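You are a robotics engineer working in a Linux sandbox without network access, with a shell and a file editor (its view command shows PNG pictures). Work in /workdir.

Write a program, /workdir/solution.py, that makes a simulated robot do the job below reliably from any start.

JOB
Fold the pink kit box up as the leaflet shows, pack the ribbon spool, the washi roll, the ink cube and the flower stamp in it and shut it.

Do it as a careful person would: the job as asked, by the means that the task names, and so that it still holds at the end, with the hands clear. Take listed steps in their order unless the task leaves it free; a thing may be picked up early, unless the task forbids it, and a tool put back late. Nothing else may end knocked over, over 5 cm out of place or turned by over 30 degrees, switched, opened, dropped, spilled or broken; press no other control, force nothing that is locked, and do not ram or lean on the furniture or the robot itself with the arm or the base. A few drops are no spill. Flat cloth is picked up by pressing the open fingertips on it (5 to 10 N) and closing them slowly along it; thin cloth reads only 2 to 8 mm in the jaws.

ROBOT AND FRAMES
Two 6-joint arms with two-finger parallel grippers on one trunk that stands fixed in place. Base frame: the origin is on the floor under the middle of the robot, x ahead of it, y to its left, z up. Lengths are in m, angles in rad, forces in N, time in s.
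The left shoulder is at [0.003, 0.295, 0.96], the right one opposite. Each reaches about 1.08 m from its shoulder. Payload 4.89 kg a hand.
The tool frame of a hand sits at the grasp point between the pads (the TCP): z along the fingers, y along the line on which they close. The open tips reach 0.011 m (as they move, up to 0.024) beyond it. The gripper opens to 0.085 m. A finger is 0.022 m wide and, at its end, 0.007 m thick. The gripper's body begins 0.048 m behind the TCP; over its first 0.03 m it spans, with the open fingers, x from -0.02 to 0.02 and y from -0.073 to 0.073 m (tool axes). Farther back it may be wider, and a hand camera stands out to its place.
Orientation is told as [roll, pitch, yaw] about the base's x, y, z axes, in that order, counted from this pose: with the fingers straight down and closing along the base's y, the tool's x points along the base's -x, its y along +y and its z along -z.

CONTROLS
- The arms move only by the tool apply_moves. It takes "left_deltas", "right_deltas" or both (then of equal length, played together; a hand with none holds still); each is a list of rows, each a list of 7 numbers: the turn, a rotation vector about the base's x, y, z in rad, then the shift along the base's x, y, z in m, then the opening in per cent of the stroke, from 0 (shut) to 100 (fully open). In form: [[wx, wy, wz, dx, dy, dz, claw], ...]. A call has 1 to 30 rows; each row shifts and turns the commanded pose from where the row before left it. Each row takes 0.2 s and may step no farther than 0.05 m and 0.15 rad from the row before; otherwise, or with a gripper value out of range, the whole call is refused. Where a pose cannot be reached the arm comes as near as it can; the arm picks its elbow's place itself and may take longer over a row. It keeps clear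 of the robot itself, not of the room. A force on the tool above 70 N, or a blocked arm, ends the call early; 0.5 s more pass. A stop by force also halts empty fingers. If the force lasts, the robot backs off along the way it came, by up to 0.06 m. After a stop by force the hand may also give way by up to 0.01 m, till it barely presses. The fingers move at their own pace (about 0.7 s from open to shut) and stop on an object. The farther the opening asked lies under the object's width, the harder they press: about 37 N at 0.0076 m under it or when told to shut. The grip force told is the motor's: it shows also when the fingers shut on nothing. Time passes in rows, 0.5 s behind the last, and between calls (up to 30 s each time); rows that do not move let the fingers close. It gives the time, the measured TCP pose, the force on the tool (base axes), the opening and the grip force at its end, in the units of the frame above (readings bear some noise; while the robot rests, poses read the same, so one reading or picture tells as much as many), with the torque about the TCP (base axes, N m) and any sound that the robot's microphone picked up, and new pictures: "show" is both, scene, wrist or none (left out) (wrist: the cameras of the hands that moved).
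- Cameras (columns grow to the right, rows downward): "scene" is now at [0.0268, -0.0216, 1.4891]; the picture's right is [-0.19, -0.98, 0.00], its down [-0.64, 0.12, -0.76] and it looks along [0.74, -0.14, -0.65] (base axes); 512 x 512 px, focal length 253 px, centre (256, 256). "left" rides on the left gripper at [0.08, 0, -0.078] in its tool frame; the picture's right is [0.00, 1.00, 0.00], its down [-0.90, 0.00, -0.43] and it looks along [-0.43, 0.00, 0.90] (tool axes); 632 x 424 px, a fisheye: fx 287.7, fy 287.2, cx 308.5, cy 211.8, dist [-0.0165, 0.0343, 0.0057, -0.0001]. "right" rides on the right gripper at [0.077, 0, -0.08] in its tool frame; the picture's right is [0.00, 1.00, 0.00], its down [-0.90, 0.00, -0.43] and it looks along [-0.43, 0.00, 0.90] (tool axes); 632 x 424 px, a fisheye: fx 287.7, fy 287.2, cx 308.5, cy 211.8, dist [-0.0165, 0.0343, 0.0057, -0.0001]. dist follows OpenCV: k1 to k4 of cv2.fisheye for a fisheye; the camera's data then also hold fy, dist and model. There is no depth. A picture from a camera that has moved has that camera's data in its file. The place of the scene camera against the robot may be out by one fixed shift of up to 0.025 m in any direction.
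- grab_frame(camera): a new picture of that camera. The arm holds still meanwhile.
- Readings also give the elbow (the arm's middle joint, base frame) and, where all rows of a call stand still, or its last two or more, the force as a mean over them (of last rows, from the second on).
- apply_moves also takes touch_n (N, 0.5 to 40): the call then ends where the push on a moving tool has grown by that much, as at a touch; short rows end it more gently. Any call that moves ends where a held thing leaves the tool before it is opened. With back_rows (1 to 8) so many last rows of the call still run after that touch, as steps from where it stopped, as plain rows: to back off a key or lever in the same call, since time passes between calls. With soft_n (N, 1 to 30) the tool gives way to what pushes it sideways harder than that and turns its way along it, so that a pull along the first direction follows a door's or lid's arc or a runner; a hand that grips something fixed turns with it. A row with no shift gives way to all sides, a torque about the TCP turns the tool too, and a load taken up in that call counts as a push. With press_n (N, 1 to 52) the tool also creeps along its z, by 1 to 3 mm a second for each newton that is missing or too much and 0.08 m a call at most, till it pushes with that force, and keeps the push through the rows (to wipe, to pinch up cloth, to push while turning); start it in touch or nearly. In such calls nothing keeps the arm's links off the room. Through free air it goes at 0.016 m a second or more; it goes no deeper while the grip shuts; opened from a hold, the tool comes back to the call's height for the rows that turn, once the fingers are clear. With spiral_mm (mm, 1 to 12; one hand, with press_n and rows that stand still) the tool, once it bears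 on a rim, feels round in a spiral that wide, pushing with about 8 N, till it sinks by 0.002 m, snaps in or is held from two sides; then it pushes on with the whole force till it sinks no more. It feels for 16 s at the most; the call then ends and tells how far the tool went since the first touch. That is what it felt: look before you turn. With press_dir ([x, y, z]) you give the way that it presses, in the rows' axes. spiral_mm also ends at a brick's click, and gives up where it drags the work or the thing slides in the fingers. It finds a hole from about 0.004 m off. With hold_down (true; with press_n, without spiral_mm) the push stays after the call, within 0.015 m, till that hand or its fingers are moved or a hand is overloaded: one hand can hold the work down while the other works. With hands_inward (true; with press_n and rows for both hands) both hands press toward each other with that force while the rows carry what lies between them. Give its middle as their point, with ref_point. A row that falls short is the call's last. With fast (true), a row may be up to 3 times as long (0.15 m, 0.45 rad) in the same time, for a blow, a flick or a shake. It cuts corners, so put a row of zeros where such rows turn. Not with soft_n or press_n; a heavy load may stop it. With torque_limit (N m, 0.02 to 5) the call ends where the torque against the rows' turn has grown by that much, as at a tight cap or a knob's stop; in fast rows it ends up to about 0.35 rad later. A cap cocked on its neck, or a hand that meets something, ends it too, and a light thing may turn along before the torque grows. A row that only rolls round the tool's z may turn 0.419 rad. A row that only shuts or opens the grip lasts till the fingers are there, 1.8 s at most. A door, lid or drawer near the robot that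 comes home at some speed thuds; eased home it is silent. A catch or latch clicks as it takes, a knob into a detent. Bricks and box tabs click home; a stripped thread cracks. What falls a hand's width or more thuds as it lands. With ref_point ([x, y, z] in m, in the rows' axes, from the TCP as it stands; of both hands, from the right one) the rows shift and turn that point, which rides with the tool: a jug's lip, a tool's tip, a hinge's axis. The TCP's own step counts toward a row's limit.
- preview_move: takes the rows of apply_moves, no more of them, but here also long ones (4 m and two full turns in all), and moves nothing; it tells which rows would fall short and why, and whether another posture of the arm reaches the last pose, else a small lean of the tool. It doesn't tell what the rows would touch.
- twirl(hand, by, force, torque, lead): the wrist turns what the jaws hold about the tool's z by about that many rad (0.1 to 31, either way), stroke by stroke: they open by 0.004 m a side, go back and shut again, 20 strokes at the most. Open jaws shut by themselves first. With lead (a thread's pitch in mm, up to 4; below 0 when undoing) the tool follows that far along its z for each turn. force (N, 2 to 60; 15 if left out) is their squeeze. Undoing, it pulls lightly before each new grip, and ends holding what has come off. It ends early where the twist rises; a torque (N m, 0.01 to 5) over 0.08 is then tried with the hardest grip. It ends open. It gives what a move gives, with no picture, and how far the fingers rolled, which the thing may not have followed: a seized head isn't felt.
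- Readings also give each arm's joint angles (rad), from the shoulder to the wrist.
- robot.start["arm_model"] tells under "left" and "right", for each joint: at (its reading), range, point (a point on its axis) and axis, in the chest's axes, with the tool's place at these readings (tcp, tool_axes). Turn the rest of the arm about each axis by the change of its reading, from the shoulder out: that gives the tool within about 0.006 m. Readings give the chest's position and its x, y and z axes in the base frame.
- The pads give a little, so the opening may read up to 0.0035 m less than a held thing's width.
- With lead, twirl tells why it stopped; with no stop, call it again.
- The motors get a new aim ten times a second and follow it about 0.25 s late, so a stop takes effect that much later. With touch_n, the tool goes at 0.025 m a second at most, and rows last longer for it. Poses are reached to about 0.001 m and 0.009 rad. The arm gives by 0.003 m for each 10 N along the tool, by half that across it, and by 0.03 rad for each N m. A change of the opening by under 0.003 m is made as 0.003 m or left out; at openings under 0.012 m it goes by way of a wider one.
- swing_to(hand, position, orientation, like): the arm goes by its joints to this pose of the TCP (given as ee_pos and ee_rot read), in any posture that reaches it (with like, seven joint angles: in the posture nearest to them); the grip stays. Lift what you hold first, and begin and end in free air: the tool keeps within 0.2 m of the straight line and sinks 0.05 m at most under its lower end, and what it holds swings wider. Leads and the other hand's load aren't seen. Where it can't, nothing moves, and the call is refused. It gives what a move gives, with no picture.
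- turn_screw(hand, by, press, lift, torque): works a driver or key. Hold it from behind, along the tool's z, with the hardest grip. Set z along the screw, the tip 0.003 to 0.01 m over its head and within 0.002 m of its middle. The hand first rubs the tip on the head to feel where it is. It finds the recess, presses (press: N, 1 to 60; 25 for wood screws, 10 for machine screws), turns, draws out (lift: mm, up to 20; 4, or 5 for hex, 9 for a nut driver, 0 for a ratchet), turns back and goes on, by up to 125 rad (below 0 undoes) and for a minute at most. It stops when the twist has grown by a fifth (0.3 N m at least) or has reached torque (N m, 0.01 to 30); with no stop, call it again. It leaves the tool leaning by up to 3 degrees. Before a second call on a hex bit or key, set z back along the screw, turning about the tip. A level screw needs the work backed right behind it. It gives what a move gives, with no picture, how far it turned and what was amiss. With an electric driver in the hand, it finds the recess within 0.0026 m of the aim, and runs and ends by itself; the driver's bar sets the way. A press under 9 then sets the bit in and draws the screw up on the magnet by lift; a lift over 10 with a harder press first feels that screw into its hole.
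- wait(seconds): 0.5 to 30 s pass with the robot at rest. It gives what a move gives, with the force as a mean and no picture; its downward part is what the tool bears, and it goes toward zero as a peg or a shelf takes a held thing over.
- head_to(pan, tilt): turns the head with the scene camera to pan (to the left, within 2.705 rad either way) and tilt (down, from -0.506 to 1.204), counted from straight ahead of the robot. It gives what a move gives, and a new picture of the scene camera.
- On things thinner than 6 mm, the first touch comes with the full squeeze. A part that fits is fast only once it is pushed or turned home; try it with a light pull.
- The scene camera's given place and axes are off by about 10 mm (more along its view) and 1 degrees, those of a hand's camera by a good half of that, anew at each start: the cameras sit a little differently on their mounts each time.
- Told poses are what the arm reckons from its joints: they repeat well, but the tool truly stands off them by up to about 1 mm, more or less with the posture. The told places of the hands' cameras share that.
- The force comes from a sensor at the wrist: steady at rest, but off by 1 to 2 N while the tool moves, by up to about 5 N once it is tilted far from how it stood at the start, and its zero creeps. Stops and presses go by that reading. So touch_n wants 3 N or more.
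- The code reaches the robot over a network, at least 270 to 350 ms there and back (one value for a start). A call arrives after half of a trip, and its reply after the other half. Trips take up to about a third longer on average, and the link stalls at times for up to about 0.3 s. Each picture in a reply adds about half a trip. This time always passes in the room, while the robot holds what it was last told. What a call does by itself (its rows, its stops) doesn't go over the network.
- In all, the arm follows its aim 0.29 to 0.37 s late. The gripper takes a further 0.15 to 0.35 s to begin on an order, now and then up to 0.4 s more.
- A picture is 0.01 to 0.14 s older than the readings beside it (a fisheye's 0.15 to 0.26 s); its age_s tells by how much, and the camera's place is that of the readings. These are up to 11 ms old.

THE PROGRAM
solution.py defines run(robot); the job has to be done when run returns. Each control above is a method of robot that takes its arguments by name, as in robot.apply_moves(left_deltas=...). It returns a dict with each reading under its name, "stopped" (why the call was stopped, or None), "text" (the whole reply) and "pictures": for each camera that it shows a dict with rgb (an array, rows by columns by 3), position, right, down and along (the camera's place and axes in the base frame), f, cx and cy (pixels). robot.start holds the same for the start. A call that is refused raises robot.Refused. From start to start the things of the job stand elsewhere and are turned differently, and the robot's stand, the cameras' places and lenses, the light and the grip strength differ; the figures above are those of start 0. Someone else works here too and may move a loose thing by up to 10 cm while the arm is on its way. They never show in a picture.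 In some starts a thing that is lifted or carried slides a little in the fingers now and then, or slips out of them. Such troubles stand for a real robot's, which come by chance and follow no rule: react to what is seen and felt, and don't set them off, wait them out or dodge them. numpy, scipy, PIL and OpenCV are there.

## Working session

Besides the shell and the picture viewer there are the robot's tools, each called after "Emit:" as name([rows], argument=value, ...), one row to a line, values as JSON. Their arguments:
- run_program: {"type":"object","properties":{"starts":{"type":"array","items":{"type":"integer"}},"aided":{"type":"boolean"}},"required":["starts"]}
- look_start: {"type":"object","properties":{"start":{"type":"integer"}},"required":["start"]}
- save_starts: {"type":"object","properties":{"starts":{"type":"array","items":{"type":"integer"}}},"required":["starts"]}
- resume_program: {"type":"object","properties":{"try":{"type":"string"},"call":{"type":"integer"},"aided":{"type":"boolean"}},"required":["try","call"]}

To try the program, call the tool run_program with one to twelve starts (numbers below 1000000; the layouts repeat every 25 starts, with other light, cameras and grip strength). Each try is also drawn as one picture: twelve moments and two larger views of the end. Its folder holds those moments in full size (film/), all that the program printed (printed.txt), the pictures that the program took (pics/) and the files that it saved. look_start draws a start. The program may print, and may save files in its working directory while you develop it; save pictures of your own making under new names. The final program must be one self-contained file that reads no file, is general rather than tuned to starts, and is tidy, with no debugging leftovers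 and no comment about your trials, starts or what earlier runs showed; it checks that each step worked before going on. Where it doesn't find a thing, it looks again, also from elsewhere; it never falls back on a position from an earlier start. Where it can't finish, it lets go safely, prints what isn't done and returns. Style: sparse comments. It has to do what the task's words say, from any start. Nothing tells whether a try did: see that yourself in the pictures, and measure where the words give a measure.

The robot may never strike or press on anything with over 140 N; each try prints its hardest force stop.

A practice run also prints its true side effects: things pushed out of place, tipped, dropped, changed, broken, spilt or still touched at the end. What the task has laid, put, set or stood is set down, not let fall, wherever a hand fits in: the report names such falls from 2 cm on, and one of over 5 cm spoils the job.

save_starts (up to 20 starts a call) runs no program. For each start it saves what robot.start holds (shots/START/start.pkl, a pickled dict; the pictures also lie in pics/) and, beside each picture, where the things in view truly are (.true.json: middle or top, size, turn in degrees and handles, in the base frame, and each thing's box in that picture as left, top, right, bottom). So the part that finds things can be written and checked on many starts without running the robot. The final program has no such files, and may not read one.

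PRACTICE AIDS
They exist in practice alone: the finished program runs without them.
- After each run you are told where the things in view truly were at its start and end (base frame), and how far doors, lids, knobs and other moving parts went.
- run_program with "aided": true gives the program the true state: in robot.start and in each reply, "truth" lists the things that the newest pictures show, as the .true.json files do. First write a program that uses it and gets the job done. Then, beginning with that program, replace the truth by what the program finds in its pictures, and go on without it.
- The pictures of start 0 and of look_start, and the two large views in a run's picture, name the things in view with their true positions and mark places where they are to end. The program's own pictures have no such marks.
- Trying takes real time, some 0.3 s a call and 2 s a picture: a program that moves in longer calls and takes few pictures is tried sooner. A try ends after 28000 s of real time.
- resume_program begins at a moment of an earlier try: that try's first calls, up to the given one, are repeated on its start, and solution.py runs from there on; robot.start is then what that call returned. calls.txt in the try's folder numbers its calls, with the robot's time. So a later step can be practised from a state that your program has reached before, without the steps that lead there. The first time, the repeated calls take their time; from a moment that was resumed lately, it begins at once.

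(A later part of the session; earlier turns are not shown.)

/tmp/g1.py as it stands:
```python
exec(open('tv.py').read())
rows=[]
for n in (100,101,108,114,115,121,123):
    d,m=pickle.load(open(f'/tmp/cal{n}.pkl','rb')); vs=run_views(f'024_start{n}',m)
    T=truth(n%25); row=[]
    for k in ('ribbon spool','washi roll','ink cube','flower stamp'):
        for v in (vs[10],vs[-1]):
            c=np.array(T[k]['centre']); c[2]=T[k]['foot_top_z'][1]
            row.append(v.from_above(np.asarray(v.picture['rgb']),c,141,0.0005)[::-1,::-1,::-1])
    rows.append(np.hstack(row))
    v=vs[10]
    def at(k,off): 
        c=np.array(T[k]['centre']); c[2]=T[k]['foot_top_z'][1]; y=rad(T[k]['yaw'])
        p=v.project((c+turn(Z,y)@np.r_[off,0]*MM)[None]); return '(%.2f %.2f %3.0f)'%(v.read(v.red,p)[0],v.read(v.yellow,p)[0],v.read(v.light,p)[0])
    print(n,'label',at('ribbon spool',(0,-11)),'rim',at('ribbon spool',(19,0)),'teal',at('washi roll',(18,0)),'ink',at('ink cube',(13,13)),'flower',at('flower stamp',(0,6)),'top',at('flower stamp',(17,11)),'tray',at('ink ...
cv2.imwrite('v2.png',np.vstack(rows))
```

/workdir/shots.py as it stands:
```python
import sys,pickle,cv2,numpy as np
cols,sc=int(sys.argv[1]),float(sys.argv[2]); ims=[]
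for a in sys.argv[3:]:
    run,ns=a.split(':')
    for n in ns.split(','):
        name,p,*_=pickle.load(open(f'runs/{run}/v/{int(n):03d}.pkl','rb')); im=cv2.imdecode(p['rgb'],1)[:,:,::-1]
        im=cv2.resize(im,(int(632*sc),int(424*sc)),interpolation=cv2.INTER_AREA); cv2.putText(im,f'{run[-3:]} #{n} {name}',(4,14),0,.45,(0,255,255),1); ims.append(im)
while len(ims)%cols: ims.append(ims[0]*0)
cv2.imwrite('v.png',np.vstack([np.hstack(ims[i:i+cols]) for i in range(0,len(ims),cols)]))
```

```bash
cd /workdir && cat src/25_vision.py src/37_pack.py src/90_dev.py; cat ex/g1.py; cat mk.sh sh.sh lg.sh
```

```text
# ---------------------------------------------------------------- pictures

PINK = 0.07
MOUNT_PLAY = {"scene": [0.02] * 3 + [0.02] * 3, "left": [0.012] * 3 + [0.006] * 3, "right": [0.012] * 3 + [0.006] * 3}


class View:
    """A picture with its camera; `mounts` holds each camera's error of turn and place, in its own axes."""

    def __init__(self, name, picture, mounts):
        self.name, self.picture, self.mounts = name, picture, mounts
        self.told = np.array([picture["right"], picture["down"], picture["along"]], float).T
        self.focal = np.array([picture["f"], picture.get("fy", picture["f"])], float)
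        self.centre = np.array([picture["cx"], picture["cy"]], float)
        self.lens = np.array(picture["dist"], float) if picture.get("model") == "fisheye" else None
        self.rgb = cv2.GaussianBlur(np.asarray(picture["rgb"], np.float32), (0, 0), 0.8)
        red, green, blue = cv2.split(self.rgb)
        self.light, self.magenta = red + green + blue, red - 2 * green + blue
        self.red, self.yellow = (red - green) / (self.light + 45), (green - blue) / (self.light + 45)
        self.pink = np.minimum(self.red - 2 * self.yellow, 2 * self.red)
        self.card = ((self.pink > PINK) & (self.light > 90)).astype(np.float32)
        self.wood = ((self.pink < -0.02) & (self.red > 0.02) & (self.light > 120)).astype(np.float32)

    @property
    def eye(self):
        return self.picture["position"] + self.told @ self.mounts[self.name][3:]

    @property
    def axes(self):
        return self.told @ turn(self.mounts[self.name][:3], 1.0)

    def project(self, points):
        seen = (np.asarray(points) - self.eye) @ self.axes
        if self.lens is None:
            return self.centre + self.focal * seen[..., :2] / np.maximum(seen[..., 2:], 1e-3)
        size = np.linalg.norm(seen[..., :2], axis=-1, keepdims=True) + 1e-12
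        angle = np.arctan2(size, seen[..., 2:])
        bent = angle * np.polyval([*self.lens[::-1], 1.0], np.minimum(angle, 1.5) ** 2)
        return self.centre + self.focal * bent * seen[..., :2] / size

    def rays(self, pixels):
        flat = (np.asarray(pixels, float) - self.centre) / self.focal
        if self.lens is None:
            return np.c_[flat, np.ones(len(flat))] @ self.axes.T
        bent = angle = np.linalg.norm(flat, axis=1) + 1e-12
        for _ in range(8):
            angle = bent / np.polyval([*self.lens[::-1], 1.0], np.minimum(angle, 1.5) ** 2)
        return np.c_[flat * (np.sin(angle) / bent)[:, None], np.cos(angle)] @ self.axes.T

    def on_level(self, rays, z):
        return self.eye + rays * ((z - self.eye[2]) / np.minimum(rays[:, 2:], -1e-3))

    def read(self, channel, pixels):
        return ndimage.map_coordinates(channel, [pixels[..., 1], pixels[..., 0]], order=1)

    def from_above(self, channel, middle, size, pitch):
        """The channel as it lies on the level of `middle`; rows run along x, columns along y."""
        steps = (np.arange(size) - (size - 1) / 2) * pitch
        grid = np.stack([*np.meshgrid(steps, steps, indexing="ij"), np.zeros((size, size))], axis=-1) + middle
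        return cv2.remap(channel, self.project(grid).astype(np.float32), None, cv2.INTER_LINEAR)


def search_box(view, box, yaws, span, pitch=0.005):
    """The best match of the box's outline, at any of the yaws and up to `span` from its believed place."""
    size = 2 * int(0.4 / pitch) + 1
    wide = size + 2 * int(span / pitch)
    card, wood = (view.from_above(channel, box.place, wide, pitch) for channel in (view.card, view.wood))
    frames, best = panel_frames(box.folds), (-np.inf, box)
    for yaw in yaws:
        trial, shape = Box(box.place, yaw), np.zeros((size, size), np.uint8)
        for name, (rotation, shift) in frames.items():
            corners = trial.world([rotation @ [x, y, HALF] + shift for x, y in PANELS[name][3]])
            cells = (view.on_level(corners - view.eye, box.place[2]) - box.place)[:, 1::-1] / pitch + size // 2
            cv2.fillConvexPoly(shape, np.round(np.clip(cells, -999, 999) * 16).astype(np.int32), 1, shift=4)
        border = cv2.dilate(shape, np.ones((9, 9), np.uint8)) - shape
        match = (cv2.matchTemplate(card - 2 * wood, shape.astype(np.float32), cv2.TM_CCORR)
                 - 1.5 * cv2.matchTemplate(card, border.astype(np.float32), cv2.TM_CCORR)) * pitch**2
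        if match.max() > best[0]:
            step = (np.array(np.unravel_index(match.argmax(), match.shape)) - len(match) // 2) * pitch
            best = (match.max(), Box(box.place + [*step, 0], yaw, box.folds))
    return best


def outline(view, box):
    """The places where the card should border on something else: panel, point on it, pixel, outward normal."""
    names, points, placed = [], [], []
    for name, (rotation, shift) in panel_frames(box.folds).items():
        rim = RIMS[name]
        face = np.full(len(rim), CARD if (box.local(view.eye) - shift) @ rotation[:, 2] > HALF else 0.0)
        names += [name] * len(rim)
        points.append(np.c_[rim[:, :2], face])
        placed.append([np.c_[rim[:, :2] + step, face] @ rotation.T + shift
                       for step in (0, rim[:, 2:], rim[:, :1:-1] * [1, -1])])
    pixels, outward, onward = view.project(box.world(np.concatenate(placed, axis=1)))
    normals = (onward - pixels)[:, ::-1] * [1, -1]
    normals *= (np.sign(np.sum(normals * (outward - pixels), axis=1)) / (np.linalg.norm(normals, axis=1) + 1e-9))[:, None]
    height, width = view.light.shape
    keep = np.flatnonzero((pixels > 10).all(1) & (pixels < [width - 10, height - 10]).all(1)
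                          & (np.linalg.norm(pixels - view.centre, axis=1) < 300))
    for step in (3, 8):
        keep = keep[~box.hides(view.eye, view.rays(pixels[keep] + step * normals[keep]))]
    return [names[i] for i in keep], np.vstack(points)[keep], pixels[keep], normals[keep]


def edges(view, box, reach):
    """Like outline, but with the pixels moved to the nearest edge of the pink; those without one are left out."""
    names, points, pixels, normals = outline(view, box)
    steps = np.arange(-reach - 6, reach + 6.1, 0.5)
    lines = pixels[:, None] + steps[:, None] * normals[:, None]
    magenta, pink, light = (view.read(channel, lines) for channel in (view.magenta, view.pink, view.light))
    at = np.arange(12, len(steps) - 12)
    fall = magenta[:, :-4] - magenta[:, 4:]
    before, here, after = fall[:, at - 3], fall[:, at - 2], fall[:, at - 1]
    good = ((here >= before) & (here > after) & (pink[:, at - 6] > PINK) & (pink[:, at + 7] < PINK)
            & (here > 0.25 * magenta[:, at - 6]) & (light[:, at + 12] > 0.45 * light[:, at - 6]))
    offsets = steps[at] + 0.25 * (before - after) / np.minimum(before - 2 * here + after, -1e-6)
    keep = np.flatnonzero(good.any(1))
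    offset = offsets[keep, np.where(good, abs(offsets), 1e9)[keep].argmin(1)]
    return [names[i] for i in keep], points[keep], pixels[keep] + offset[:, None] * normals[keep], normals[keep]


def fit_box(views, box, reaches=(14, 6, 3), shift=0.05, level=1e-5, calibrate=False):
    """Fits folds, place (within `shift`), level (within `level`) and, if asked, the mounts. Also gives the doubt in mm."""
    creases = [name for name, angle in box.folds.items() if angle]
    cameras = sorted({view.name for view in views}) if calibrate else []
    mounts = views[0].mounts
    prior = np.r_[box.place, box.yaw, [box.folds[name] for name in creases], np.zeros(6 * len(cameras))]
    play = np.r_[shift, shift, level, 6 * shift, [3.0] * len(creases), np.ravel([MOUNT_PLAY[name] for name in cameras])]
    guess = np.r_[np.zeros(4 + len(creases)), np.ravel([mounts[name] / MOUNT_PLAY[name] for name in cameras])]

    def unpack(guess):
        values = prior + play * guess
        mounts.update(zip(cameras, values[4 + len(creases):].reshape(-1, 6)))
        return Box(values[:3], values[3], zip(creases, values[4:]))

    def misfit(guess, found):
        trial = unpack(guess)
        frames = panel_frames(trial.folds)
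        rotations, shifts = (np.array(part) for part in zip(*frames.values()))
        errors = []
        for view, (panels, points, pixels, normals) in zip(views, found):
            placed = np.einsum("nij,nj->ni", rotations[panels], points) + shifts[panels]
            errors.append(np.sum((view.project(trial.world(placed)) - pixels) * normals, axis=1))
        return np.concatenate(errors)

    for reach in reaches:
        found = [edges(view, unpack(guess), reach) for view in views]
        found = [(np.array([list(PANELS).index(name) for name in names], int), *rest) for names, *rest in found]
        for _ in range(4):
            errors = misfit(guess, found)
            slopes = np.array([misfit(guess + step, found) - errors for step in 1e-3 * np.eye(len(guess))]).T / 1e-3
            weights = 0.15 / (1 + (errors / (0.3 * reach)) ** 2)
            spread = np.linalg.inv(slopes.T * weights @ slopes + np.eye(len(guess)))
            guess = guess - spread @ (slopes.T * weights @ errors + guess)
    sigma = np.sqrt(np.diag(spread)) * play
    FIT.update(n=len(errors), rms=np.sqrt(np.mean(errors**2)) if len(errors) else 9, sigma=sigma)
    return unpack(guess), math.hypot(sigma[0], sigma[1], 0.1 * sigma[3]) / MM


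def discord(view, box):
    """The share of the expected outline that has bare table inside it or card outside it."""
    _, _, pixels, normals = outline(view, box)
    step = max(3.0, 0.004 * view.focal[0] / np.linalg.norm(view.eye - box.place))
    inside, outside = pixels - step * normals, pixels + step * normals
    covered = box.hides(view.eye, view.rays(inside))
    wrong = (covered & (view.read(view.wood, inside) > 0.5)) | (view.read(view.card, outside) > 0.5)
    right = (view.read(view.card, inside) > 0.5) & (view.read(view.wood, outside) > 0.5)
    FIT.update(wrong=wrong.sum(), right=right.sum())
    return wrong.sum() / (wrong.sum() + right.sum() + 15)


def likeliest_folds(view, box, choices):
    """Of several sets of folds, the one that fits the picture best; the first wins a tie."""
    trials = [box.folded(choice) for choice in choices]
    points = np.unique(np.vstack([trial.points() for trial in trials]).round(), axis=0)
    rays = box.world(points) - view.eye
    pixels = view.project(box.world(points))
    card, wood = view.read(view.card, pixels) > 0.5, view.read(view.wood, pixels) > 0.5
    faults = np.array([(wood & trial.hides(view.eye, rays, -2)).sum() + (card & ~trial.hides(view.eye, rays, 2)).sum()
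                       for trial in trials])
    FIT.update(faults=faults)
    return choices[np.flatnonzero(faults <= 1.1 * faults.min() + 6)[0]]


# ---------------------------------------------------------------- packing

class Item:
    """One of the goods: where the middle of its top was last seen, and the way its length lies."""

    def __init__(self, good, top, yaw=0.0):
        self.good, self.top, self.yaw, self.seen = good, np.array(top), yaw, False

    def packed(self, box):
        return self.seen and np.all(abs(box.local(self.top)[:2]) < [47, 32])

    def balls(self):
        good = self.good
        steps = np.array(list(itertools.product((-1.0, 0.0, 1.0), repeat=2)))
        if good.round:
            steps /= np.maximum(np.linalg.norm(steps, axis=1, keepdims=True), 1)
        centres = np.c_[steps * [good.length / 2 - 8, good.width / 2 - 8], np.full(9, -8.0)]
        return np.c_[Box(self.top, self.yaw).world(centres), np.full(9, 8 * MM)]

    def grip(self, spin, lean, play=0.0):
        """The jaws round it, turned by `spin` from its length and leant about their own line."""
        good = self.good
        width = good.length if abs(math.sin(spin)) > 0.5 else good.width
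        axes, middle = attitude(self.yaw + spin, lean * heading(self.yaw + spin)[:2]), good.height / 2 + 1
        beyond = (middle - 3 - 11 * abs(math.sin(lean))) / math.cos(lean)
        return self.top + (Z * (middle - good.height) + axes[:, 2] * (beyond - tip_depth(width))) * MM, axes, width + play


class Pack(Step):
    """Each attempt takes the next of the goods to its place in the box, or else to a spot nearer to it."""
    label, attempts = "pack the goods", 14
    leans = (0.0, -0.2, 0.2, -0.4, 0.4, -0.55, 0.55, -0.7, 0.7)

    def __init__(self):
        self.works = [Work(0.0, [tip_pose((*good.slot, z), yaw, width=46.0) for good in GOODS for z in (6, 90)], MIDDLE, None)
                      for yaw in rad([90, 270])]

    def transfers(self, job, item, goals):
        """Ways to take the item to one of the goals, as (score, hand, spin, lean, goal)."""
        others = np.vstack([other.balls() for other in job.items if other is not item] + [job.box.balls()])

        def room(hand, pose):
            least = path_ease(hand, [pose, shifted(pose, 0.07 * Z)], 0.003)
            if least < 0:
                return least
            balls = body_balls(hand, *pose)
            return min(least, job.table.room_to_walls(balls), 3 * (gap(balls, others) + 0.002))

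        for hand, lean, spin in itertools.product(HANDS, self.leans, rad(range(0, 360, 30 if item.good.round else 90))):
            least = room(hand, item.grip(spin, lean, 14))
            if least > 0:
                for cost, goal in goals(spin):
                    both = min(least, room(hand, goal.grip(spin, lean, 6)))
                    if both > 0:
                        swing = angle_between(item.grip(spin, lean), goal.grip(spin, lean))
                        yield min(both, 0.012) - 0.02 * abs(lean) - 0.001 * swing - cost, hand, spin, lean, goal

    def plan(self, job, item):
        good, box = item.good, job.box

        def slots(spin):
            top = box.world([*good.slot, CARD + good.height])
            return [(0.0, Item(good, top, box.yaw + side * np.pi / 2 - spin)) for side in (-1, 1)]

        def stopovers(spin):
            return [(0.05 * np.linalg.norm(spot - box.place), Item(good, spot + good.height * MM * Z, yaw - spin))
                    for spot in spots for yaw in rad(range(0, 360, 45))]

        best = max(self.transfers(job, item, slots), key=lambda way: way[0], default=None)
        if best is None:
            spots = job.bare_spots()[:4]
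            best = max(self.transfers(job, item, stopovers), key=lambda way: way[0], default=None)
        if best is None:
            raise Setback(f"no hand can take the {good.name}")
        return best[1:]

    def perform(self, job, *_):
        item = next((item for item in job.items if not item.packed(job.box)), job.items[0])
        job.find(item)
        if item.packed(job.box):
            return
        hand, spin, lean, goal = self.plan(job, item)
        LOG('pack', item.good.name, hand, round(spin, 2), lean, job.box.local(goal.top).round())
        self.pick_up(job, hand, item, spin, lean)
        self.set_down(job, hand, goal.grip(spin, lean), goal)
        item.top, item.yaw = goal.top, goal.yaw

    @staticmethod
    def pick_up(job, hand, item, spin, lean):
        arms, name = job.arms, item.good.name
        job.travel(hand, shifted(item.grip(spin, lean, 14), 0.07 * Z))
        top, yaw = item.top, item.yaw
        if not job.sight(job.picture(hand), item, 0.03) or np.linalg.norm(item.top - top) > 0.008:
            raise Setback(f"the {name} has been moved")
        item.yaw = yaw + np.clip(wrap(4 * (item.yaw - yaw)) / 4, -0.2, 0.2)
        item.seen = False
        arms.move(hand, [shifted(item.grip(spin, lean, 14), 0.025 * Z)])
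        arms.move(hand, [item.grip(spin, lean, 14)], pace=5, touch_n=5)
        point, axes, _ = arms.aim[hand]
        high = (point - item.grip(spin, lean)[0])[2]
        REP(job, hand, 'at %s %.1f' % (name, high / MM))
        if high > 0.009:
            raise Setback(f"a finger came down on the {name}")
        pose = point + (0.002 if high > 0.001 else 0.0) * Z, axes, item.grip(spin, lean, -5)[2]
        arms.move(hand, [pose] * 5)
        REP(job, hand, 'grip')
        arms.load[hand] = np.c_[(item.balls()[:, :3] - point) @ axes, item.balls()[:, 3]]
        if arms.move(hand, [shifted(pose, 0.035 * Z)], pace=12) or not arms.holds(hand):
            raise Setback(f"the {name} did not stay in the fingers")

    @staticmethod
    def set_down(job, hand, pose, goal):
        arms, width = job.arms, pose[2]
        pose = shifted(pose, 0.0, job.arms.aim[hand][2])
        job.travel(hand, shifted(pose, 0.07 * Z))
        for aside in (0, 6, 11):
            above = shifted(pose, job.box.way(aside * np.sign(goal.good.slot[1]) * Y))
            if arms.move(hand, [shifted(above, 0.026 * Z)], pace=15) or not arms.holds(hand):
                raise Setback(f"the {goal.good.name} slipped on the way")
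            arms.move(hand, [shifted(above, -0.008 * Z)], pace=3, touch_n=3)
            REP(job, hand, 'down %.1f' % ((arms.aim[hand][0] - pose[0])[2] / MM))
            if (arms.aim[hand][0] - pose[0])[2] < 0.013:
                break
        pose = shifted(arms.aim[hand], 0.0, width + 6)
        arms.load[hand] = NOTHING
        arms.move(hand, [pose] * 4 + [shifted(pose, 0.07 * Z)], pace=15)

    def is_done(self, job, view, folds):
        for item in job.items:
            if np.linalg.norm(item.top - job.box.place) < 0.12:
                job.sight(view, item, 0.04)
        return all(item.packed(job.box) for item in job.items)


def job_stages():
    """The steps in stages; within a stage their order is free."""
    base, lid = [(0, 50), (0, -50), (0, 0)], [(0, 125), (0, 160), (0, 225), (-30, 130), (30, 130)]
    stages = [
        [Crease("stand a side up", ("side", side), WALL, (0, -30, 30), base, 150, 82) for side in (-1, 1)],
        [Ear(kind, side) for kind in ("front ear", "back ear") for side in (-1, 1)],
        [FrontWall()],
        [Crease("fold a wing of the lid", ("wing", side), 40, (195,), lid, 160, 90) for side in (-1, 1)]
        + [Crease("fold the lid's flap", "flap", 39.4, (0, -40, 40), lid, 140, 74)],
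        [LiftLid()], [BackWall()], [Pack()], [Shut()],
    ]
    after = {}
    for stage in stages:
        before = after
        after = dict(collections.ChainMap(*[step.result for step in stage], before))
        for step in stage:
            step.scenery = [before, after] + [{**after, **sweep} for sweep in step.sweeps]
    return stages


import os, re, builtins, traceback, pickle, time as _time
np.set_printoptions(suppress=True, linewidth=200)
_m = re.search(r'start(\d+)', os.getcwd()); START = int(_m.group(1)) if _m else -1
_log = open('log.txt', 'w')
def LOG(*a):
    builtins.print(*a, file=_log); _log.flush()
TRUTH = {}; NCALL = [0]; FIT = {}; NPIC = [0]
_SHORT = {'left side': 'Ls', 'right side': 'Rs', 'left front ear': 'Lfe', 'right front ear': 'Rfe', 'left back ear': 'Lbe', 'right back ear': 'Rbe', 'front wall': 'fr', 'wall top': 'top', 'inner wall': 'in', 'back wall': 'bk', 'lid': 'lid', 'lid flap': 'flap', 'left lid wing': 'Lw', 'right lid wing': 'Rw'}
def _truth(r):
    t = r.get('truth') or []
    t = t['things'] if isinstance(t, dict) else t
    return {x['name']: x for x in t}
_call = Arms.call
def _logged(self, name, **k):
    r = _call(self, name, **k); NCALL[0] += 1
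    self.fresh = _truth(r) if r.get('pictures') else {}
    TRUTH.update(self.fresh)
    if name == 'grab_frame':
        os.makedirs('v', exist_ok=True); p = dict(r['pictures'][k['camera']]); p['rgb'] = cv2.imencode('.png', np.asarray(p['rgb']))[1]
        pickle.dump((k['camera'], p, self.fresh, JOB[0].box and JOB[0].box.__dict__, JOB[0].mounts, JOB[0].outcomes), open('v/%03d.pkl' % NCALL[0], 'wb'))
    if r.get('stopped') and 'as much as was asked' not in r['stopped']: LOG('   #%d STOP' % NCALL[0], r['stopped'][:120])
    for l in r.get('text', '').split('\n'):
        if re.search('sound|heard|click|thud|short|clear of', l): LOG('   #%d TXT' % NCALL[0], l[:150])
    return r
Arms.call = _logged
AIDED = [False]; PICS = True
def _angles(fr): return ' '.join('%s=%.0f' % (_SHORT.get(k[13:], k[13:]), v['now']) for k, v in sorted(fr.items()) if k.startswith('pink kit') and abs(v.get('now', 0)) > 0.5)
def REP(job, hand, tag, pic=False):
    a = job.arms; b = job.box; m = a.measured(hand); d = ''
    if pic and PICS and AIDED[0]:
        a.call('grab_frame', camera=hand); fr = a.fresh; B = fr.get('pink kit box'); d = _angles(fr)
        if B: d += ' box %s %.0f t%s' % (b.local(B['centre']).round(0), np.degrees(wrap(rad(B['yaw']) - b.yaw)), B.get('tilt'))
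    LOG('  #%d t%.0f %s %s tcp%s e%s F%s w%.1f/%.0f |' % (NCALL[0], a.state['time'], hand[0], tag, b.local(m[0]).round(), ((m[0] - a.aim[hand][0]) @ b.axes / MM).round(1), (a.force(hand) @ b.axes).round(1), a.opening(hand), a.state[hand + '_finger_force']), d)
def _name(k): return k if isinstance(k, str) else 'LR'[k[1] > 0] + ''.join(w[0] for w in k[0].split())
def SEEN(job, tag, box, *more):
    fr = getattr(job.arms, 'fresh', {}); B = fr.get('pink kit box') or (TRUTH.get('pink kit box') if 'survey' in tag else None); d = ''
    if B: d = 'err%s %.1f z%.1f' % (-box.local(B['centre'])[:2].round(1), np.degrees(wrap(box.yaw - rad(B['yaw']))), (box.place[2] - 0.74) / MM)
    LOG('  #%d %s' % (NCALL[0], tag), box.place[:2].round(3), round(np.degrees(wrap(box.yaw)), 1), d, *more, 'n%d' % FIT.get('n', 0),
        *([] if 'confirm' in tag else ['fit', ' '.join('%s=%.0f' % (_name(k), v) for k, v in box.folds.items() if v), '| true', _angles(fr)]))
def ITEM(job, item, score):
    t = getattr(job.arms, 'fresh', {}).get(item.good.name); d = ''
    if t: d = 'err%s %.0f tilt%s' % (((item.top - t['centre'])[:2] / MM).round(1), (np.degrees(item.yaw) - t['yaw'] + 45) % 90 - 45, t.get('tilt'))
    LOG('   #%d item' % NCALL[0], item.good.name[:5], round(float(score), 2), job.box.local(item.top).round(), d)
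def CHECKPOINT(job):
    st = dict(box=job.box.__dict__, mounts=job.mounts, table=job.table.__dict__, holder=job.holder, hold=job.hold and tuple(job.hold), aim=job.arms.aim, wary=job.wary,
              items=[(i.top, i.yaw) for i in job.items], seen=[i.seen for i in job.items], left=[[(s.label, list(s.result)) for s in g] for g in job.stages], truth=TRUTH)
    pickle.dump(st, open('ck_%03d.pkl' % NCALL[0], 'wb')); LOG('CK', NCALL[0])
def RESTORE(job, path):
    st = pickle.load(open(path, 'rb')); NCALL[0] = int(path[-7:-4]); TRUTH.update(st['truth'])
    job.box = Box([0, 0, 0], 0); job.box.__dict__.update(st['box']); job.mounts.update(st['mounts'])
    job.table = Table.__new__(Table); job.table.__dict__.update(st['table'])
    job.holder, job.hold, job.wary = st['holder'], st['hold'] and Hold(*st['hold']), st['wary']; job.arms.aim = st['aim']
    job.items = [Item(g, *i) for g, i in zip(GOODS, st['items'])]
    left = [x for g in st['left'] for x in g]
    job.stages = [g for g in ([s for s in g if (s.label, list(s.result)) in left] for g in job.stages) if g]
    for i, s in zip(job.items, st.get('seen', [])): i.seen = s
def END(job):
    job.arms.call('grab_frame', camera='scene')
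    LOG('END t%.0f calls %d cpu %.0f left %d |' % (job.arms.state['time'], NCALL[0], _time.process_time(), sum(map(len, job.stages))), _angles(TRUTH))
JOB = [None]; _init = Job.__init__
def _init2(job, robot): JOB[0] = job; _init(job, robot)
Job.__init__ = _init2
_run = run; RESUME = {}
def run(robot):
    TRUTH.update(_truth(robot.start)); AIDED[0] = bool(TRUTH)
    if START in RESUME: Job.survey = lambda job: RESTORE(job, '/workdir/runs/%s_start%d/ck_%03d.pkl' % (RESUME[START][0], START, RESUME[START][1]))
    try: _run(robot)
    except Exception: LOG(traceback.format_exc())
RESUME={206:('026',107),215:('026',129)}
_go=Job.go
def go(self,hand,poses,**k):
    if len(poses)>25 and k.get('pace')==9:
        for i in range(0,len(poses),4):
            _go(self,hand,poses[i:i+4],**k); REP(self,hand,'part',True)
        return False
    return _go(self,hand,poses,**k)
Job.go=go
_att=Job.attempt
def att(self,step,plan):
    _att(self,step,plan); raise Failed('enough')
Job.attempt=att
#!/bin/bash
cd /workdir; cat src/*.py ex/$1.py > solution.py
#!/bin/bash
# short log: steps, setbacks, locate lines
grep -vE ' (in|arc|over|peak|hold|down|pressed|touch.*|shutting) tcp|^CK|as much as|TXT' /workdir/runs/$1/log.txt | sed -E 's/ +/ /g; s/\[ /[/g; s/\. / /g; s/\.\]/]/g; s/np.float64//g; s/array//g; s/ fit .*//' | cut -c1-${2:-130}
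#!/bin/bash
# lg.sh run from-pattern [to-pattern] [sed-expr]
awk "/$2/{f=1} f; f&&/${3:-@@@}/{exit}" /workdir/runs/$1/log.txt | grep -v 'STOP stopped in row.*as much' | sed -E "${4:-s/@@@//}; s/ +/ /g; s/\[ /[/g; s/\. / /g; s/\.\]/]/g" | cut -c1-190
```

```bash
cd /workdir && ls runs | tail -30; for r in 027_start206 027_start215; do echo == $r; ./lg.sh $r 'roll the front' | head -50; done
```

```text
023_start62
024_start100
024_start101
024_start104
024_start107
024_start108
024_start109
024_start113
024_start114
024_start115
024_start119
024_start121
024_start123
025_start200
025_start204
025_start209
025_start214
026_start201
026_start202
026_start203
026_start205
026_start206
026_start207
026_start208
026_start210
026_start213
026_start215
026_start217
026_start223
027_start206
== 027_start206
== t321 roll the front wall over and lock its tabs right 0.0032 ((0, 25, 2.8), array([2.09, 0.55, 0.7 ]))
 #112 confirm left [0.765 -0.106] -48.3 err[-1.1 -0.6] -0.3 z-0.5 doubt 0.8 apart 2.7 discord 0.00 n102
 #114 t345 l hold tcp[-4 30 28] e[0 0 0] F[2.5 -2.5 29.3] w0.0/23 | 
 #115 confirm left [0.764 -0.106] -48.2 err[-1.1 -1.7] -0.2 z-0.5 doubt 0.7 apart 3.9 discord 0.00 n83
 #117 t352 r touch 0.2 tcp[0 -147 23] e[0 0 0] F[-0.1 1.1 2.4] w59.7/0 | 
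 #118 t354 r in tcp[-0 -139 22] e[-0.1 -2 -0.2] F[2.5 -9.1 2 ] w61.6/4 | 
 #120 t356 r part tcp[-0 -138 27] e[-0.4 -2.6 -1.7] F[0.9 -10.1 0.1] w61.6/5 | fr=2 in=2 Lbe=86 Lfe=88 Ls=83 Rbe=86 Rfe=90 Rs=82 top=2 box [-1 -1 2] -1 t0
 #122 t358 r part tcp[-0 -137 34] e[-0.4 -2.4 -1 ] F[-0.3 -8.9 0.7] w61.6/5 | fr=3 in=4 Lbe=86 Lfe=88 Ls=83 Rbe=86 Rfe=90 Rs=82 top=5 box [-1 -1 2] 0 t0
 #124 t360 r part tcp[-1 -135 41] e[-0.6 -2.1 -1 ] F[0.5 -9.8 1.1] w61.6/5 | fr=4 in=8 Lbe=86 Lfe=88 Ls=83 Rbe=86 Rfe=90 Rs=82 top=8 box [-1 -1 2] -1 t0
 #126 t363 r part tcp[-1 -133 48] e[-0.6 -2.4 -0.8] F[-0.5 -8.7 0.9] w61.6/5 | fr=6 in=9 Lbe=86 Lfe=88 Ls=83 Rbe=86 Rfe=90 Rs=82 top=10 box [-1 0 2] -1 t0
 #128 t365 r part tcp[-0 -128 59] e[-0.3 -1.8 -0.2] F[-1.4 -8.1 1.8] w61.6/5 | fr=9 in=13 Lbe=86 Lfe=88 Ls=83 Rbe=86 Rfe=90 Rs=82 top=14 box [-1 0 2] 0 t0
 #130 t367 r part tcp[-0 -120 70] e[-0.5 -1.5 -0.4] F[-0.3 -6.4 1.3] w61.2/4 | fr=12 in=14 Lbe=86 Lfe=88 Ls=83 Rbe=86 Rfe=90 Rs=82 top=23 box [-1 0 2] 0 t0
 #132 t370 r part tcp[-0 -109 81] e[-0.1 0.8 -0.1] F[-1.2 -0.4 -0.4] w60.1/0 | in=-2 Lbe=86 Lfe=88 Ls=83 Rbe=86 Rfe=90 Rs=82 top=5 box [-1 0 2] 0 t0
 #134 t372 r part tcp[-0 -100 89] e[-0.3 0.5 -0.3] F[-0.4 -0.4 -0.1] w60.1/0 | in=-2 Lbe=86 Lfe=88 Ls=83 Rbe=86 Rfe=90 Rs=82 top=5 box [-1 0 2] 0 t0
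 #136 t375 r part tcp[1 -89 97] e[0.6 0.7 0.1] F[-1 -0.6 0 ] w60.1/0 | in=-2 Lbe=86 Lfe=88 Ls=83 Rbe=86 Rfe=90 Rs=82 top=5 box [-1 0 2] 0 t0
 #138 t377 r part tcp[-0 -83 98] e[-0.2 0.4 -1.4] F[-0.4 -0.3 -0.6] w60.1/0 | in=-2 Lbe=86 Lfe=88 Ls=83 Rbe=86 Rfe=90 Rs=82 top=5 box [-1 0 2] 0 t0
 #138 t377 r arc tcp[-0 -83 98] e[-0.2 0.4 -1.4] F[-0.4 -0.3 -0.6] w60.1/0 | 
 #141 t382 r raised tcp[0 -133 116] e[0 0.7 -0.3] F[-0.4 0.5 -0.8] w60.1/0 | in=-2 Lbe=86 Lfe=88 Ls=83 Rbe=86 Rfe=90 Rs=82 top=5 box [-1 0 2] 0 t0
 #145 t396 r down tcp[-1 -53 27] e[-0.8 1 -0.7] F[-0 -0.8 0.1] w32.0/0 | 
 #150 t402 r pinch tcp[-0 -62 28] e[-0 1.5 -0.8] F[-0.9 -0.1 -0.2] w0.0/24 | in=-2 Lbe=86 Lfe=88 Ls=83 Rbe=86 Rfe=90 Rs=82 top=6 box [-1 0 2] 0 t0
 #152 t410 r pressed tcp[0 -62 58] e[0.4 1 -0.8] F[-0.7 -0.6 0.2] w0.0/24 | 
 #155 locate right [0.767 -0.105] -48.5 err[0.6 0.4] -0.5 z-0.5 doubt 0.7 discord 0.01 [719 6 31 245 431] n169 fit Ls=82 Rs=82 Lfe=86 Rfe=87 Lbe=86 Rbe=85 | true Lbe=86 Lfe=88 Ls=83 Rbe=86 R
Traceback (most recent call last):
 File "solution.py", line 1674, in run
 job.work()
 ~~~~~~~~^^
 File "solution.py", line 1652, in work
 elif self.attempt(step, plan):
 ~~~~~~~~~~~~^^^^^^^^^^^^
 File "solution.py", line 1764, in att
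 _att(self,step,plan); raise Failed('enough')
 ^^^^^^^^^^^^^^^^^^^^^^
<run_path>.Failed: enough

END t426 calls 159 cpu 5 left 8 | in=-2 Lbe=86 Lfe=88 Ls=83 Rbe=86 Rfe=90 Rs=82 top=6
== 027_start215awk: fatal: cannot open file `/workdir/runs/027_start215/log.txt' for reading: No such file or directory
```

```bash
cd /workdir && for r in runs/026_start2*; do echo == $r; awk '/roll the front/{f=1} f&&/^CK/{exit} f' $r/log.txt | grep -E 'roll the| in | arc|raised|pinch|pressed| down' | sed -E 's/ +/ /g; s/\[ /[/g; s/\. / /g; s/\.\]/]/g; s/Lbe.*Rs=[0-9]+//; s/ w[0-9.]+\/[0-9]+//' | cut -c1-120; done
```

```text
== runs/026_start201
== t358 roll the front wall over and lock its tabs right 0.0032 ((0, 25, 2.8), array([2.09, 0.55, 0.7 ]))
 #128 t380 r in tcp[0 -138 22] e[0.5 -1.1 0.4] F[-1.7 -4.6 1 ] | 
 #129 t381 r in tcp[0 -137 22] e[0.4 -2.6 0.3] F[-0.9 -8.9 0.3] | 
 #131 t391 r arc tcp[0 -81 100] e[0.3 0.2 0.7] F[0.2 -3.1 1.3] | 
 #134 t396 r raised tcp[0 -133 117] e[0.2 -0 -0.2] F[-0.4 -0.2 -0.7] | fr=27 in=1  top=26 box [-1 2 1] -1 t0
 #138 t409 r down tcp[1 -54 28] e[0.6 0.4 0.3] F[-0.6 2.4 1.1] | 
 #143 t415 r pinch tcp[-0 -63 29] e[-0.1 0.7 0.6] F[-0.6 5.3 0.4] | fr=90 in=109  top=71 box [-1 1 1] -1 t0
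 #145 t422 r pressed tcp[0 -62 75] e[0.2 1.1 15.4] F[-5.6 -3.9 32.3] | 
== runs/026_start202
== t341 roll the front wall over and lock its tabs right 0.0032 ((0, 25, 2.8), array([1.05, 0.55, -0.7 ]))
 #120 t367 r in tcp[0 -139 21] e[0.1 -2.4 0 ] F[0.6 -6.3 1.3] | 
 #121 t368 r in tcp[0 -138 21] e[0.2 -3.1 -0.1] F[-2 -10.8 2 ] | 
 #123 t378 r arc tcp[-0 -83 99] e[-0 -0.4 -0 ] F[-1.1 -3.3 1.8] | 
 #126 t383 r raised tcp[-0 -134 116] e[-0.4 -0.7 -0.7] F[-0 -0.3 0.2] | fr=28 in=1  top=26 box [1 -1 1] 0 t0
 #130 t397 r down tcp[0 -53 27] e[0.1 1.1 -1 ] F[-0.7 2.2 1.7] | 
 #135 t405 r pinch tcp[1 -64 28] e[0.9 -1 -0.4] F[-0.1 -2.6 0.6] | fr=90 in=109  top=71 box [1 -1 1] 0 t0
 #137 t412 r pressed tcp[1 -62 74] e[0.6 1.3 15.2] F[-8.6 -3.4 32.4] | 
== runs/026_start203
== t341 roll the front wall over and lock its tabs right 0.0032 ((0, 25, 2.8), array([2.09, 0.55, 0.7 ]))
 #121 t368 r in tcp[-0 -139 22] e[-0.2 -2.4 0.3] F[-0.4 -7.2 1.3] | 
 #122 t369 r in tcp[0 -138 21] e[0.1 -2.9 0.1] F[-1.4 -11.2 1.7] | 
 #124 t379 r arc tcp[0 -83 99] e[0.1 -0.1 -0 ] F[-0.3 -3.4 1.6] | 
 #127 t385 r raised tcp[1 -134 115] e[0.5 -0.5 -1.4] F[-0.5 -0.2 -0.1] | fr=28 in=1  top=25 box [-1 0 1] 0 t0
 #131 t398 r down tcp[1 -53 27] e[0.5 0.6 -0.9] F[-0.4 2.8 1.7] | 
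 #133 STOP stopped in row 3 (right hand): the held thing left the tool; the commanded pose is now the measured one
 #135 STOP stopped in row 3 (right hand): the held thing left the tool; the commanded pose is now the measured one
 #138 t408 r pinch tcp[-0 -63 28] e[-0.3 0.1 -0.3] F[-2.4 -1.7 -0.2] | fr=90 in=102  top=78 box [-1 0 1] 0 t0
 #140 t415 r pressed tcp[0 -62 75] e[0.3 1.3 15.4] F[-6 -2.2 30.5] | 
== runs/026_start205
== t322 roll the front wall over and lock its tabs right 0.0032 ((0, 25, 2.8), array([1.05, 0.55, -0.7 ]))
 #116 t342 r in tcp[0 -138 22] e[0.3 -1.7 0.2] F[-0.6 -6.2 1.9] | 
 #117 t344 r in tcp[1 -137 22] e[0.6 -2.6 0 ] F[-0.6 -10.3 1.8] | 
 #119 t353 r arc tcp[1 -82 99] e[0.6 0 0.1] F[2.3 -3.2 1.6] | 
 #122 t358 r raised tcp[1 -133 116] e[0.6 0.8 -1.1] F[0.4 -0.5 -0.2] | fr=28 in=1  top=25 box [-0 2 1] 0 t0
 #126 t371 r down tcp[1 -52 27] e[0.7 1.7 -0.7] F[0.3 2.3 1.6] | 
 #131 t378 r pinch tcp[1 -62 29] e[1 0.9 -0.2] F[-1.1 2.1 2.4] | fr=90 in=110  top=71 box [0 1 1] 0 t0
 #133 t385 r pressed tcp[1 -61 75] e[1.1 2.3 15.3] F[-9.1 -3.5 33.7] | 
== runs/026_start206
== t321 roll the front wall over and lock its tabs right 0.0032 ((0, 25, 2.8), array([2.09, 0.55, 0.7 ]))
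 #118 t354 r in tcp[0 -139 22] e[0.4 -2.5 -0.4] F[1 -7.9 2.9] | 
 #119 t356 r in tcp[0 -139 21] e[0.3 -2.7 -0.6] F[-1.1 -9.8 2.4] | 
 #121 t365 r arc tcp[0 -82 99] e[0.3 0.6 -0.5] F[-0.3 -0.3 -0.2] | 
 #124 t370 r raised tcp[1 -133 116] e[0.5 0.5 -0.6] F[-0.6 0.1 -0.3] | in=-2  top=6 box [-1 -1 2] 0 t0
 #128 t383 r down tcp[-0 -53 28] e[-0.4 0.7 -0.3] F[-0.7 0.5 -0.1] | 
 #133 t390 r pinch tcp[-0 -63 28] e[-0.1 0.4 -0.6] F[-0.5 0.5 -0.1] | in=-2  top=6 box [-1 -1 2] 0 t0
 #135 t398 r pressed tcp[-0 -63 58] e[-0.3 0.7 -1.3] F[-0.4 -0.2 -0.2] | 
== runs/026_start207
== runs/026_start208
== t330 roll the front wall over and lock its tabs left 0.0032 ((0, 25, 2.8), array([2.09, 0.55, 0.7 ]))
 #122 t349 l in tcp[-0 -138 22] e[-0.1 -1.4 0.6] F[0.6 -3.8 1.5] | 
 #123 t350 l in tcp[-0 -137 22] e[-0.1 -3.2 0.4] F[-0.8 -9 1.4] | 
 #125 t360 l arc tcp[1 -82 99] e[0.7 -0.9 0.1] F[-1.4 -2.7 1.6] | 
 #128 t365 l raised tcp[1 -133 116] e[0.7 0.1 -0.8] F[-0.2 0.5 -0.1] | fr=27 in=1  top=26 box [0 1 1] 0 t0
 #132 t378 l down tcp[1 -54 28] e[0.9 0.3 -0.3] F[0 2.5 1.8] | 
 #133 STOP stopped in row 3 (left hand): the held thing left the tool; the commanded pose is now the measured one
 #135 STOP stopped in row 3 (left hand): the held thing left the tool; the commanded pose is now the measured one
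 #139 t388 l pinch tcp[-0 -63 29] e[-0.2 0.7 -0.1] F[3.2 2.4 0.4] | fr=90 in=106  top=74 box [0 1 1] 0 t0
 #141 t396 l pressed tcp[-0 -63 75] e[-0.1 0.4 15.6] F[7.5 0.3 31.1] | 
== runs/026_start210
== t341 roll the front wall over and lock its tabs right 0.0032 ((0, 25, 2.8), array([1.05, 0.55, -0.7 ]))
 #118 t360 r in tcp[1 -138 22] e[0.6 -2 0.4] F[1.2 -5.2 1.5] | 
 #119 t361 r in tcp[1 -138 22] e[0.6 -3.1 0.3] F[-0.2 -9.9 2 ] | 
 #121 t371 r arc tcp[0 -82 99] e[0.4 -0.4 0.2] F[1.3 -2.9 1.3] | 
 #124 t376 r raised tcp[-0 -134 117] e[-0.2 -0.5 0.3] F[0.1 0 0 ] | fr=27 in=1  top=26 box [0 1 1] -0 t0
 #128 t388 r down tcp[0 -54 28] e[0.2 0.5 -0.1] F[-0.7 2 1.7] | 
 #133 t396 r pinch tcp[0 -63 28] e[0 0.3 -0.3] F[-2.9 1 1.4] | fr=90 in=107  top=73 box [0 0 1] -0 t0
 #135 t403 r pressed tcp[-0 -63 75] e[-0 0.7 15.3] F[-6.2 -2.5 34.2] | 
== runs/026_start213
== t338 roll the front wall over and lock its tabs left 0.0032 ((0, 25, 2.8), array([2.09, 0.55, 0.7 ]))
 #123 t357 l in tcp[0 -138 22] e[0.4 -1.3 0.3] F[-1.1 -1.1 1.3] | 
 #124 t358 l in tcp[0 -136 21] e[0.3 -3.6 -0.1] F[-1.1 -10.6 1.6] | 
 #126 t368 l arc tcp[1 -81 100] e[0.8 -1 0.5] F[-2.6 -3.1 0.7] | 
 #129 t372 l raised tcp[1 -133 117] e[1 -0 -0.1] F[-0.5 -0.3 -0.3] | fr=27 in=1  top=25 box [1 3 1] 0 t0
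 #133 t385 l down tcp[1 -53 29] e[0.6 0.6 0.8] F[-0.7 2.5 1 ] | 
 #136 STOP stopped in row 3 (left hand): the held thing left the tool; the commanded pose is now the measured one
 #139 t394 l pinch tcp[1 -62 29] e[0.5 1 0.1] F[0.2 5.3 0.7] | fr=90 in=109  top=71 box [0 1 1] 0 t0
 #141 t402 l pressed tcp[-1 -62 74] e[-0.8 1 15.1] F[6.3 -2.3 29.4] | 
== runs/026_start215
== t402 roll the front wall over and lock its tabs left 0.0032 ((0, 25, 2.8), array([2.09, 0.55, 0.7 ]))
 #138 t426 l in tcp[-0 -138 22] e[-0.2 -1.6 0.4] F[-0.8 -5.1 1.6] | 
 #139 t427 l in tcp[-0 -138 22] e[-0.1 -3.1 0.3] F[-1.9 -7.7 2.1] | 
 #140 t428 l in tcp[-0 -138 22] e[-0.2 -3.7 0.1] F[0.7 -9 2.5] | 
 #142 t438 l arc tcp[0 -81 99] e[0.1 -0.1 -0.4] F[0.2 -0.9 -0.5] | 
 #145 t443 l raised tcp[-0 -133 116] e[-0.2 0.5 -0.4] F[-0.1 0.2 -0.2] | in=-2  top=5 box [-2 2 1] -0 t0
 #149 t456 l down tcp[-1 -54 28] e[-1.3 0.5 -0.4] F[0.2 -0.1 0.2] | 
 #154 t462 l pinch tcp[-1 -63 28] e[-0.9 0.5 -0.5] F[-0.3 0.6 0.1] | in=-2  top=5 box [-2 1 1] -0 t0
 #156 t470 l pressed tcp[-1 -63 58] e[-0.9 0.6 -0.8] F[-0.2 -0.1 0.3] | 
== runs/026_start217
== t380 roll the front wall over and lock its tabs right 0.0032 ((0, 25, 2.8), array([2.09, 0.55, 0.7 ]))
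 #132 t408 r in tcp[-0 -138 22] e[-0.3 -1.5 -0.2] F[-0.2 -7.1 1.7] | 
 #133 t410 r in tcp[-0 -138 22] e[-0.2 -1.8 -0.2] F[0.2 -8.9 0.4] | 
 #135 t420 r arc tcp[0 -83 99] e[0.3 -0.2 -0.5] F[0.3 -2.8 0.6] | 
 #138 t425 r raised tcp[-0 -133 116] e[-0.3 0.8 -1 ] F[0.2 0.4 -1.2] | fr=27 in=1  top=26 box [0 1 1] 0 t0
 #142 t438 r down tcp[-0 -53 28] e[-0.1 1.4 0.2] F[-0.3 2.9 1.2] | 
 #144 STOP stopped in row 3 (right hand): the held thing left the tool; the commanded pose is now the measured one
 #148 t447 r pinch tcp[-0 -63 29] e[-0.1 0.5 0.6] F[-0.9 5.2 -0.6] | fr=90 in=108  top=72 box [-1 0 1] 0 t0
 #150 t455 r pressed tcp[0 -62 74] e[0.2 1.3 15.1] F[-4.8 -1 30.3] | 
== runs/026_start223
== t335 roll the front wall over and lock its tabs right 0.0032 ((0, 25, 2.8), array([1.05, 0.55, -0.7 ]))
 #121 t354 r in tcp[-0 -139 22] e[-0.2 -2.5 0.1] F[-1.3 -7.2 1.7] | 
 #123 t364 r arc tcp[0 -85 99] e[0.1 -1 -0.2] F[0 -2.7 1.1] | 
 #126 t368 r raised tcp[0 -133 116] e[0.2 0.4 -0.7] F[-0.1 -0 -0.4] | fr=28 in=1  top=25 box [2 -1 1] -0 t0
 #130 t381 r down tcp[0 -53 28] e[0.1 0.6 -0.1] F[-1 2.7 1.8] | 
 #133 STOP stopped in row 3 (right hand): the held thing left the tool; the commanded pose is now the measured one
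 #136 t390 r pinch tcp[0 -64 28] e[0.3 -0.8 -0.3] F[-0.6 -2.1 1 ] | fr=90 in=108  top=72 box [2 -1 1] -0 t0
 #138 t397 r pressed tcp[0 -62 74] e[0.3 1.1 15.2] F[-6.2 -2 30.6] | 
```

```bash
cd /workdir && for r in 026_start206 026_start215; do echo == $r; awk '/roll the front/{n++} n>=2&&n<=3' runs/$r/log.txt | grep -v 'as much as' | sed -E 's/ +/ /g; s/\[ /[/g; s/\. / /g; s/\.\]/]/g; s/Lbe=[0-9]+ Lfe.*Rs=[0-9]+//' | cut -c1-200 | head -42; done; ls runs/026_start206/v | tr '\n' ' '
```

```text
== 026_start206
== t402 roll the front wall over and lock its tabs right 0.0082 ((0, 25, 2.8), array([2.09, 0.55, 0.7 ]))
 #140 t413 r touch 0.1 tcp[0 -148 22] e[0 0 0] F[-0.6 0.2 0.9] w60.1/0 | 
 #141 t415 r in tcp[0 -138 22] e[0.3 -1.2 0.1] F[-1 -4.1 3 ] w60.8/2 | 
 #142 t416 r in tcp[0 -137 22] e[0.3 -2.6 0 ] F[-0.6 -9.7 3.3] w62.0/6 | 
 #144 t426 r arc tcp[0 -82 99] e[0.4 -1 -0.6] F[0.3 -3 0.5] w60.8/2 | 
 #147 t431 r raised tcp[1 -133 116] e[0.6 0.3 -0.9] F[-0.4 0.3 -0.4] w60.1/0 | fr=36 in=1  top=17 box [-1 1 2] 0 t0
 #151 t445 r down tcp[0 -51 37] e[0.2 2.8 8.7] F[-2.9 2.3 18.4] w43.7/17 | 
 #156 t451 r pinch tcp[0 -54 37] e[0.2 8.9 8.2] F[-0 22.7 12.7] w43.3/18 | fr=89 in=62  top=97 box [-1 -2 2] 0 t0
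 #157 STOP stopped in row 7 (right hand): the held thing left the tool; the commanded pose is now the measured one
 #159 t460 r pressed tcp[-0 -63 75] e[-0 0.8 15.7] F[-5.2 -3.8 32.7] w0.0/19 | 
 #162 locate right [0.764 -0.106] -48.6 err[-1.1 0.8] -0.6 z-0.5 doubt 1.0 discord 0.01 [423 256 278 158 56] n153 fit Ls=84 Rs=82 Lfe=86 Rfe=86 Lbe=86 Rbe=86 front=50 top=54 inner=50 | true fr=50 in=3
CK 162
== t464 roll the front wall over and lock its tabs right 0.0082 ((0, 25, 2.8), array([2.09, 0.55, 0.7 ]))
 #166 t479 r down tcp[1 -54 34] e[1.4 -0.3 6 ] F[-1.4 -6.4 14.2] w42.5/6 | 
 #171 t486 r pinch tcp[1 -62 33] e[1.2 1.5 4.6] F[0.1 0.2 10 ] w41.3/4 | fr=47 in=43  top=78 box [0 1 2] 1 t0
 #172 STOP stopped in row 9 (right hand): the held thing left the tool; the commanded pose is now the measured one
 #174 t493 r pressed tcp[-0 -63 60] e[-0.1 0.4 0.4] F[0.5 0.5 2.6] w0.0/24 | 
 #177 locate right [0.766 -0.104] -48.5 err[0.2 1.6] -0.5 z-0.5 doubt 1.0 discord 0.04 [497 179 221 3 226] n112 fit Ls=84 Rs=82 Lfe=86 Rfe=86 Lbe=86 Rbe=86 front=54 top=41 inner=11 | true fr=32 in=35 
CK 177
== 026_start215
== t474 roll the front wall over and lock its tabs left 0.0082 ((0, 25, 2.8), array([2.09, 0.55, 0.7 ]))
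 #161 t485 l touch 0.1 tcp[1 -146 22] e[0 0 0] F[-0.3 -0 0.3] w60.5/0 | 
 #162 t487 l in tcp[-0 -138 22] e[-0.3 -1.2 0 ] F[-0.2 -1.6 1.6] w60.7/1 | 
 #163 t488 l in tcp[-0 -136 22] e[-0.3 -3.4 -0.2] F[0.4 -11.6 0.4] w61.9/6 | 
 #165 t498 l arc tcp[-0 -81 99] e[-0.1 -0.9 -0.3] F[-0.8 -2.5 1.3] w61.2/2 | 
 #168 t503 l raised tcp[-0 -133 116] e[-0.1 0 -0.7] F[-0.2 -0.5 -0.8] w60.5/0 | fr=36 in=1  top=17 box [-0 1 1] -1 t0
 #172 t516 l down tcp[-2 -57 33] e[-1.9 -3.1 5.1] F[-0.7 -10.7 13.4] w36.7/13 | 
 #177 t523 l pinch tcp[-2 -59 34] e[-1.7 4.7 5.1] F[-1.8 10.3 10.6] w36.0/14 | fr=88 in=16  top=97 box [-0 1 1] -1 t0
 #178 STOP stopped in row 7 (left hand): the held thing left the tool; the commanded pose is now the measured one
 #179 STOP stopped in row 2 (left hand): the held thing left the tool; the commanded pose is now the measured one
 #181 t531 l pressed tcp[0 -63 62] e[0.1 0.2 3 ] F[3.7 -0.4 8.1] w37.9/5 | 
 #184 locate left [0.693 0.001] -167.5 err[0.1 -0.4] 0.5 z-0.3 doubt 1.1 discord 0.02 [242 283 286 201 4] n164 fit Ls=82 Rs=82 Lfe=86 Rfe=86 Lbe=86 Rbe=87 front=57 top=56 inner=50 | true fr=50 in=7  t
CK 184
== t535 roll the front wall over and lock its tabs left 0.0082 ((0, 25, 2.8), array([2.09, 0.55, 0.7 ]))
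 #188 STOP stopped in row 21 (left hand): the force on the tool passed its limit at 78 N (the readings are from after the stop); th
SETBACK stopped in row 21 (left hand): the force on the tool passed its limit at 78 N (the readings are from after the stop); the commanded pose is now the measured one
 #193 locate left [0.694 0.001] -167.5 err[0.7 -0.5] 0.5 z-0.3 doubt 0.8 discord 0.01 [255 281 286 204 4] n225 fit Ls=82 Rs=82 Lfe=86 Rfe=86 Lbe=86 Rbe=87 front=56 top=56 inner=50 | true fr=50 in=6  t
CK 193
001.pkl 004.pkl 006.pkl 008.pkl 010.pkl 013.pkl 015.pkl 017.pkl 019.pkl 026.pkl 028.pkl 031.pkl 042.pkl 046.pkl 049.pkl 060.pkl 063.pkl 066.pkl 073.pkl 080.pkl 083.pkl 086.pkl 093.pkl 097.pkl 100.pkl 107.pkl 112.pkl 115.pkl 124.pkl 133.pkl 138.pkl 147.pkl 156.pkl 162.pkl 171.pkl 177.pkl 186.pkl 191.pkl 200.pkl 205.pkl 209.pkl 
```

```bash
cd /workdir && python3 shots.py 3 0.8 026_start206:147,156,162 026_start215:168,177,184
```

```text
(no output)
```

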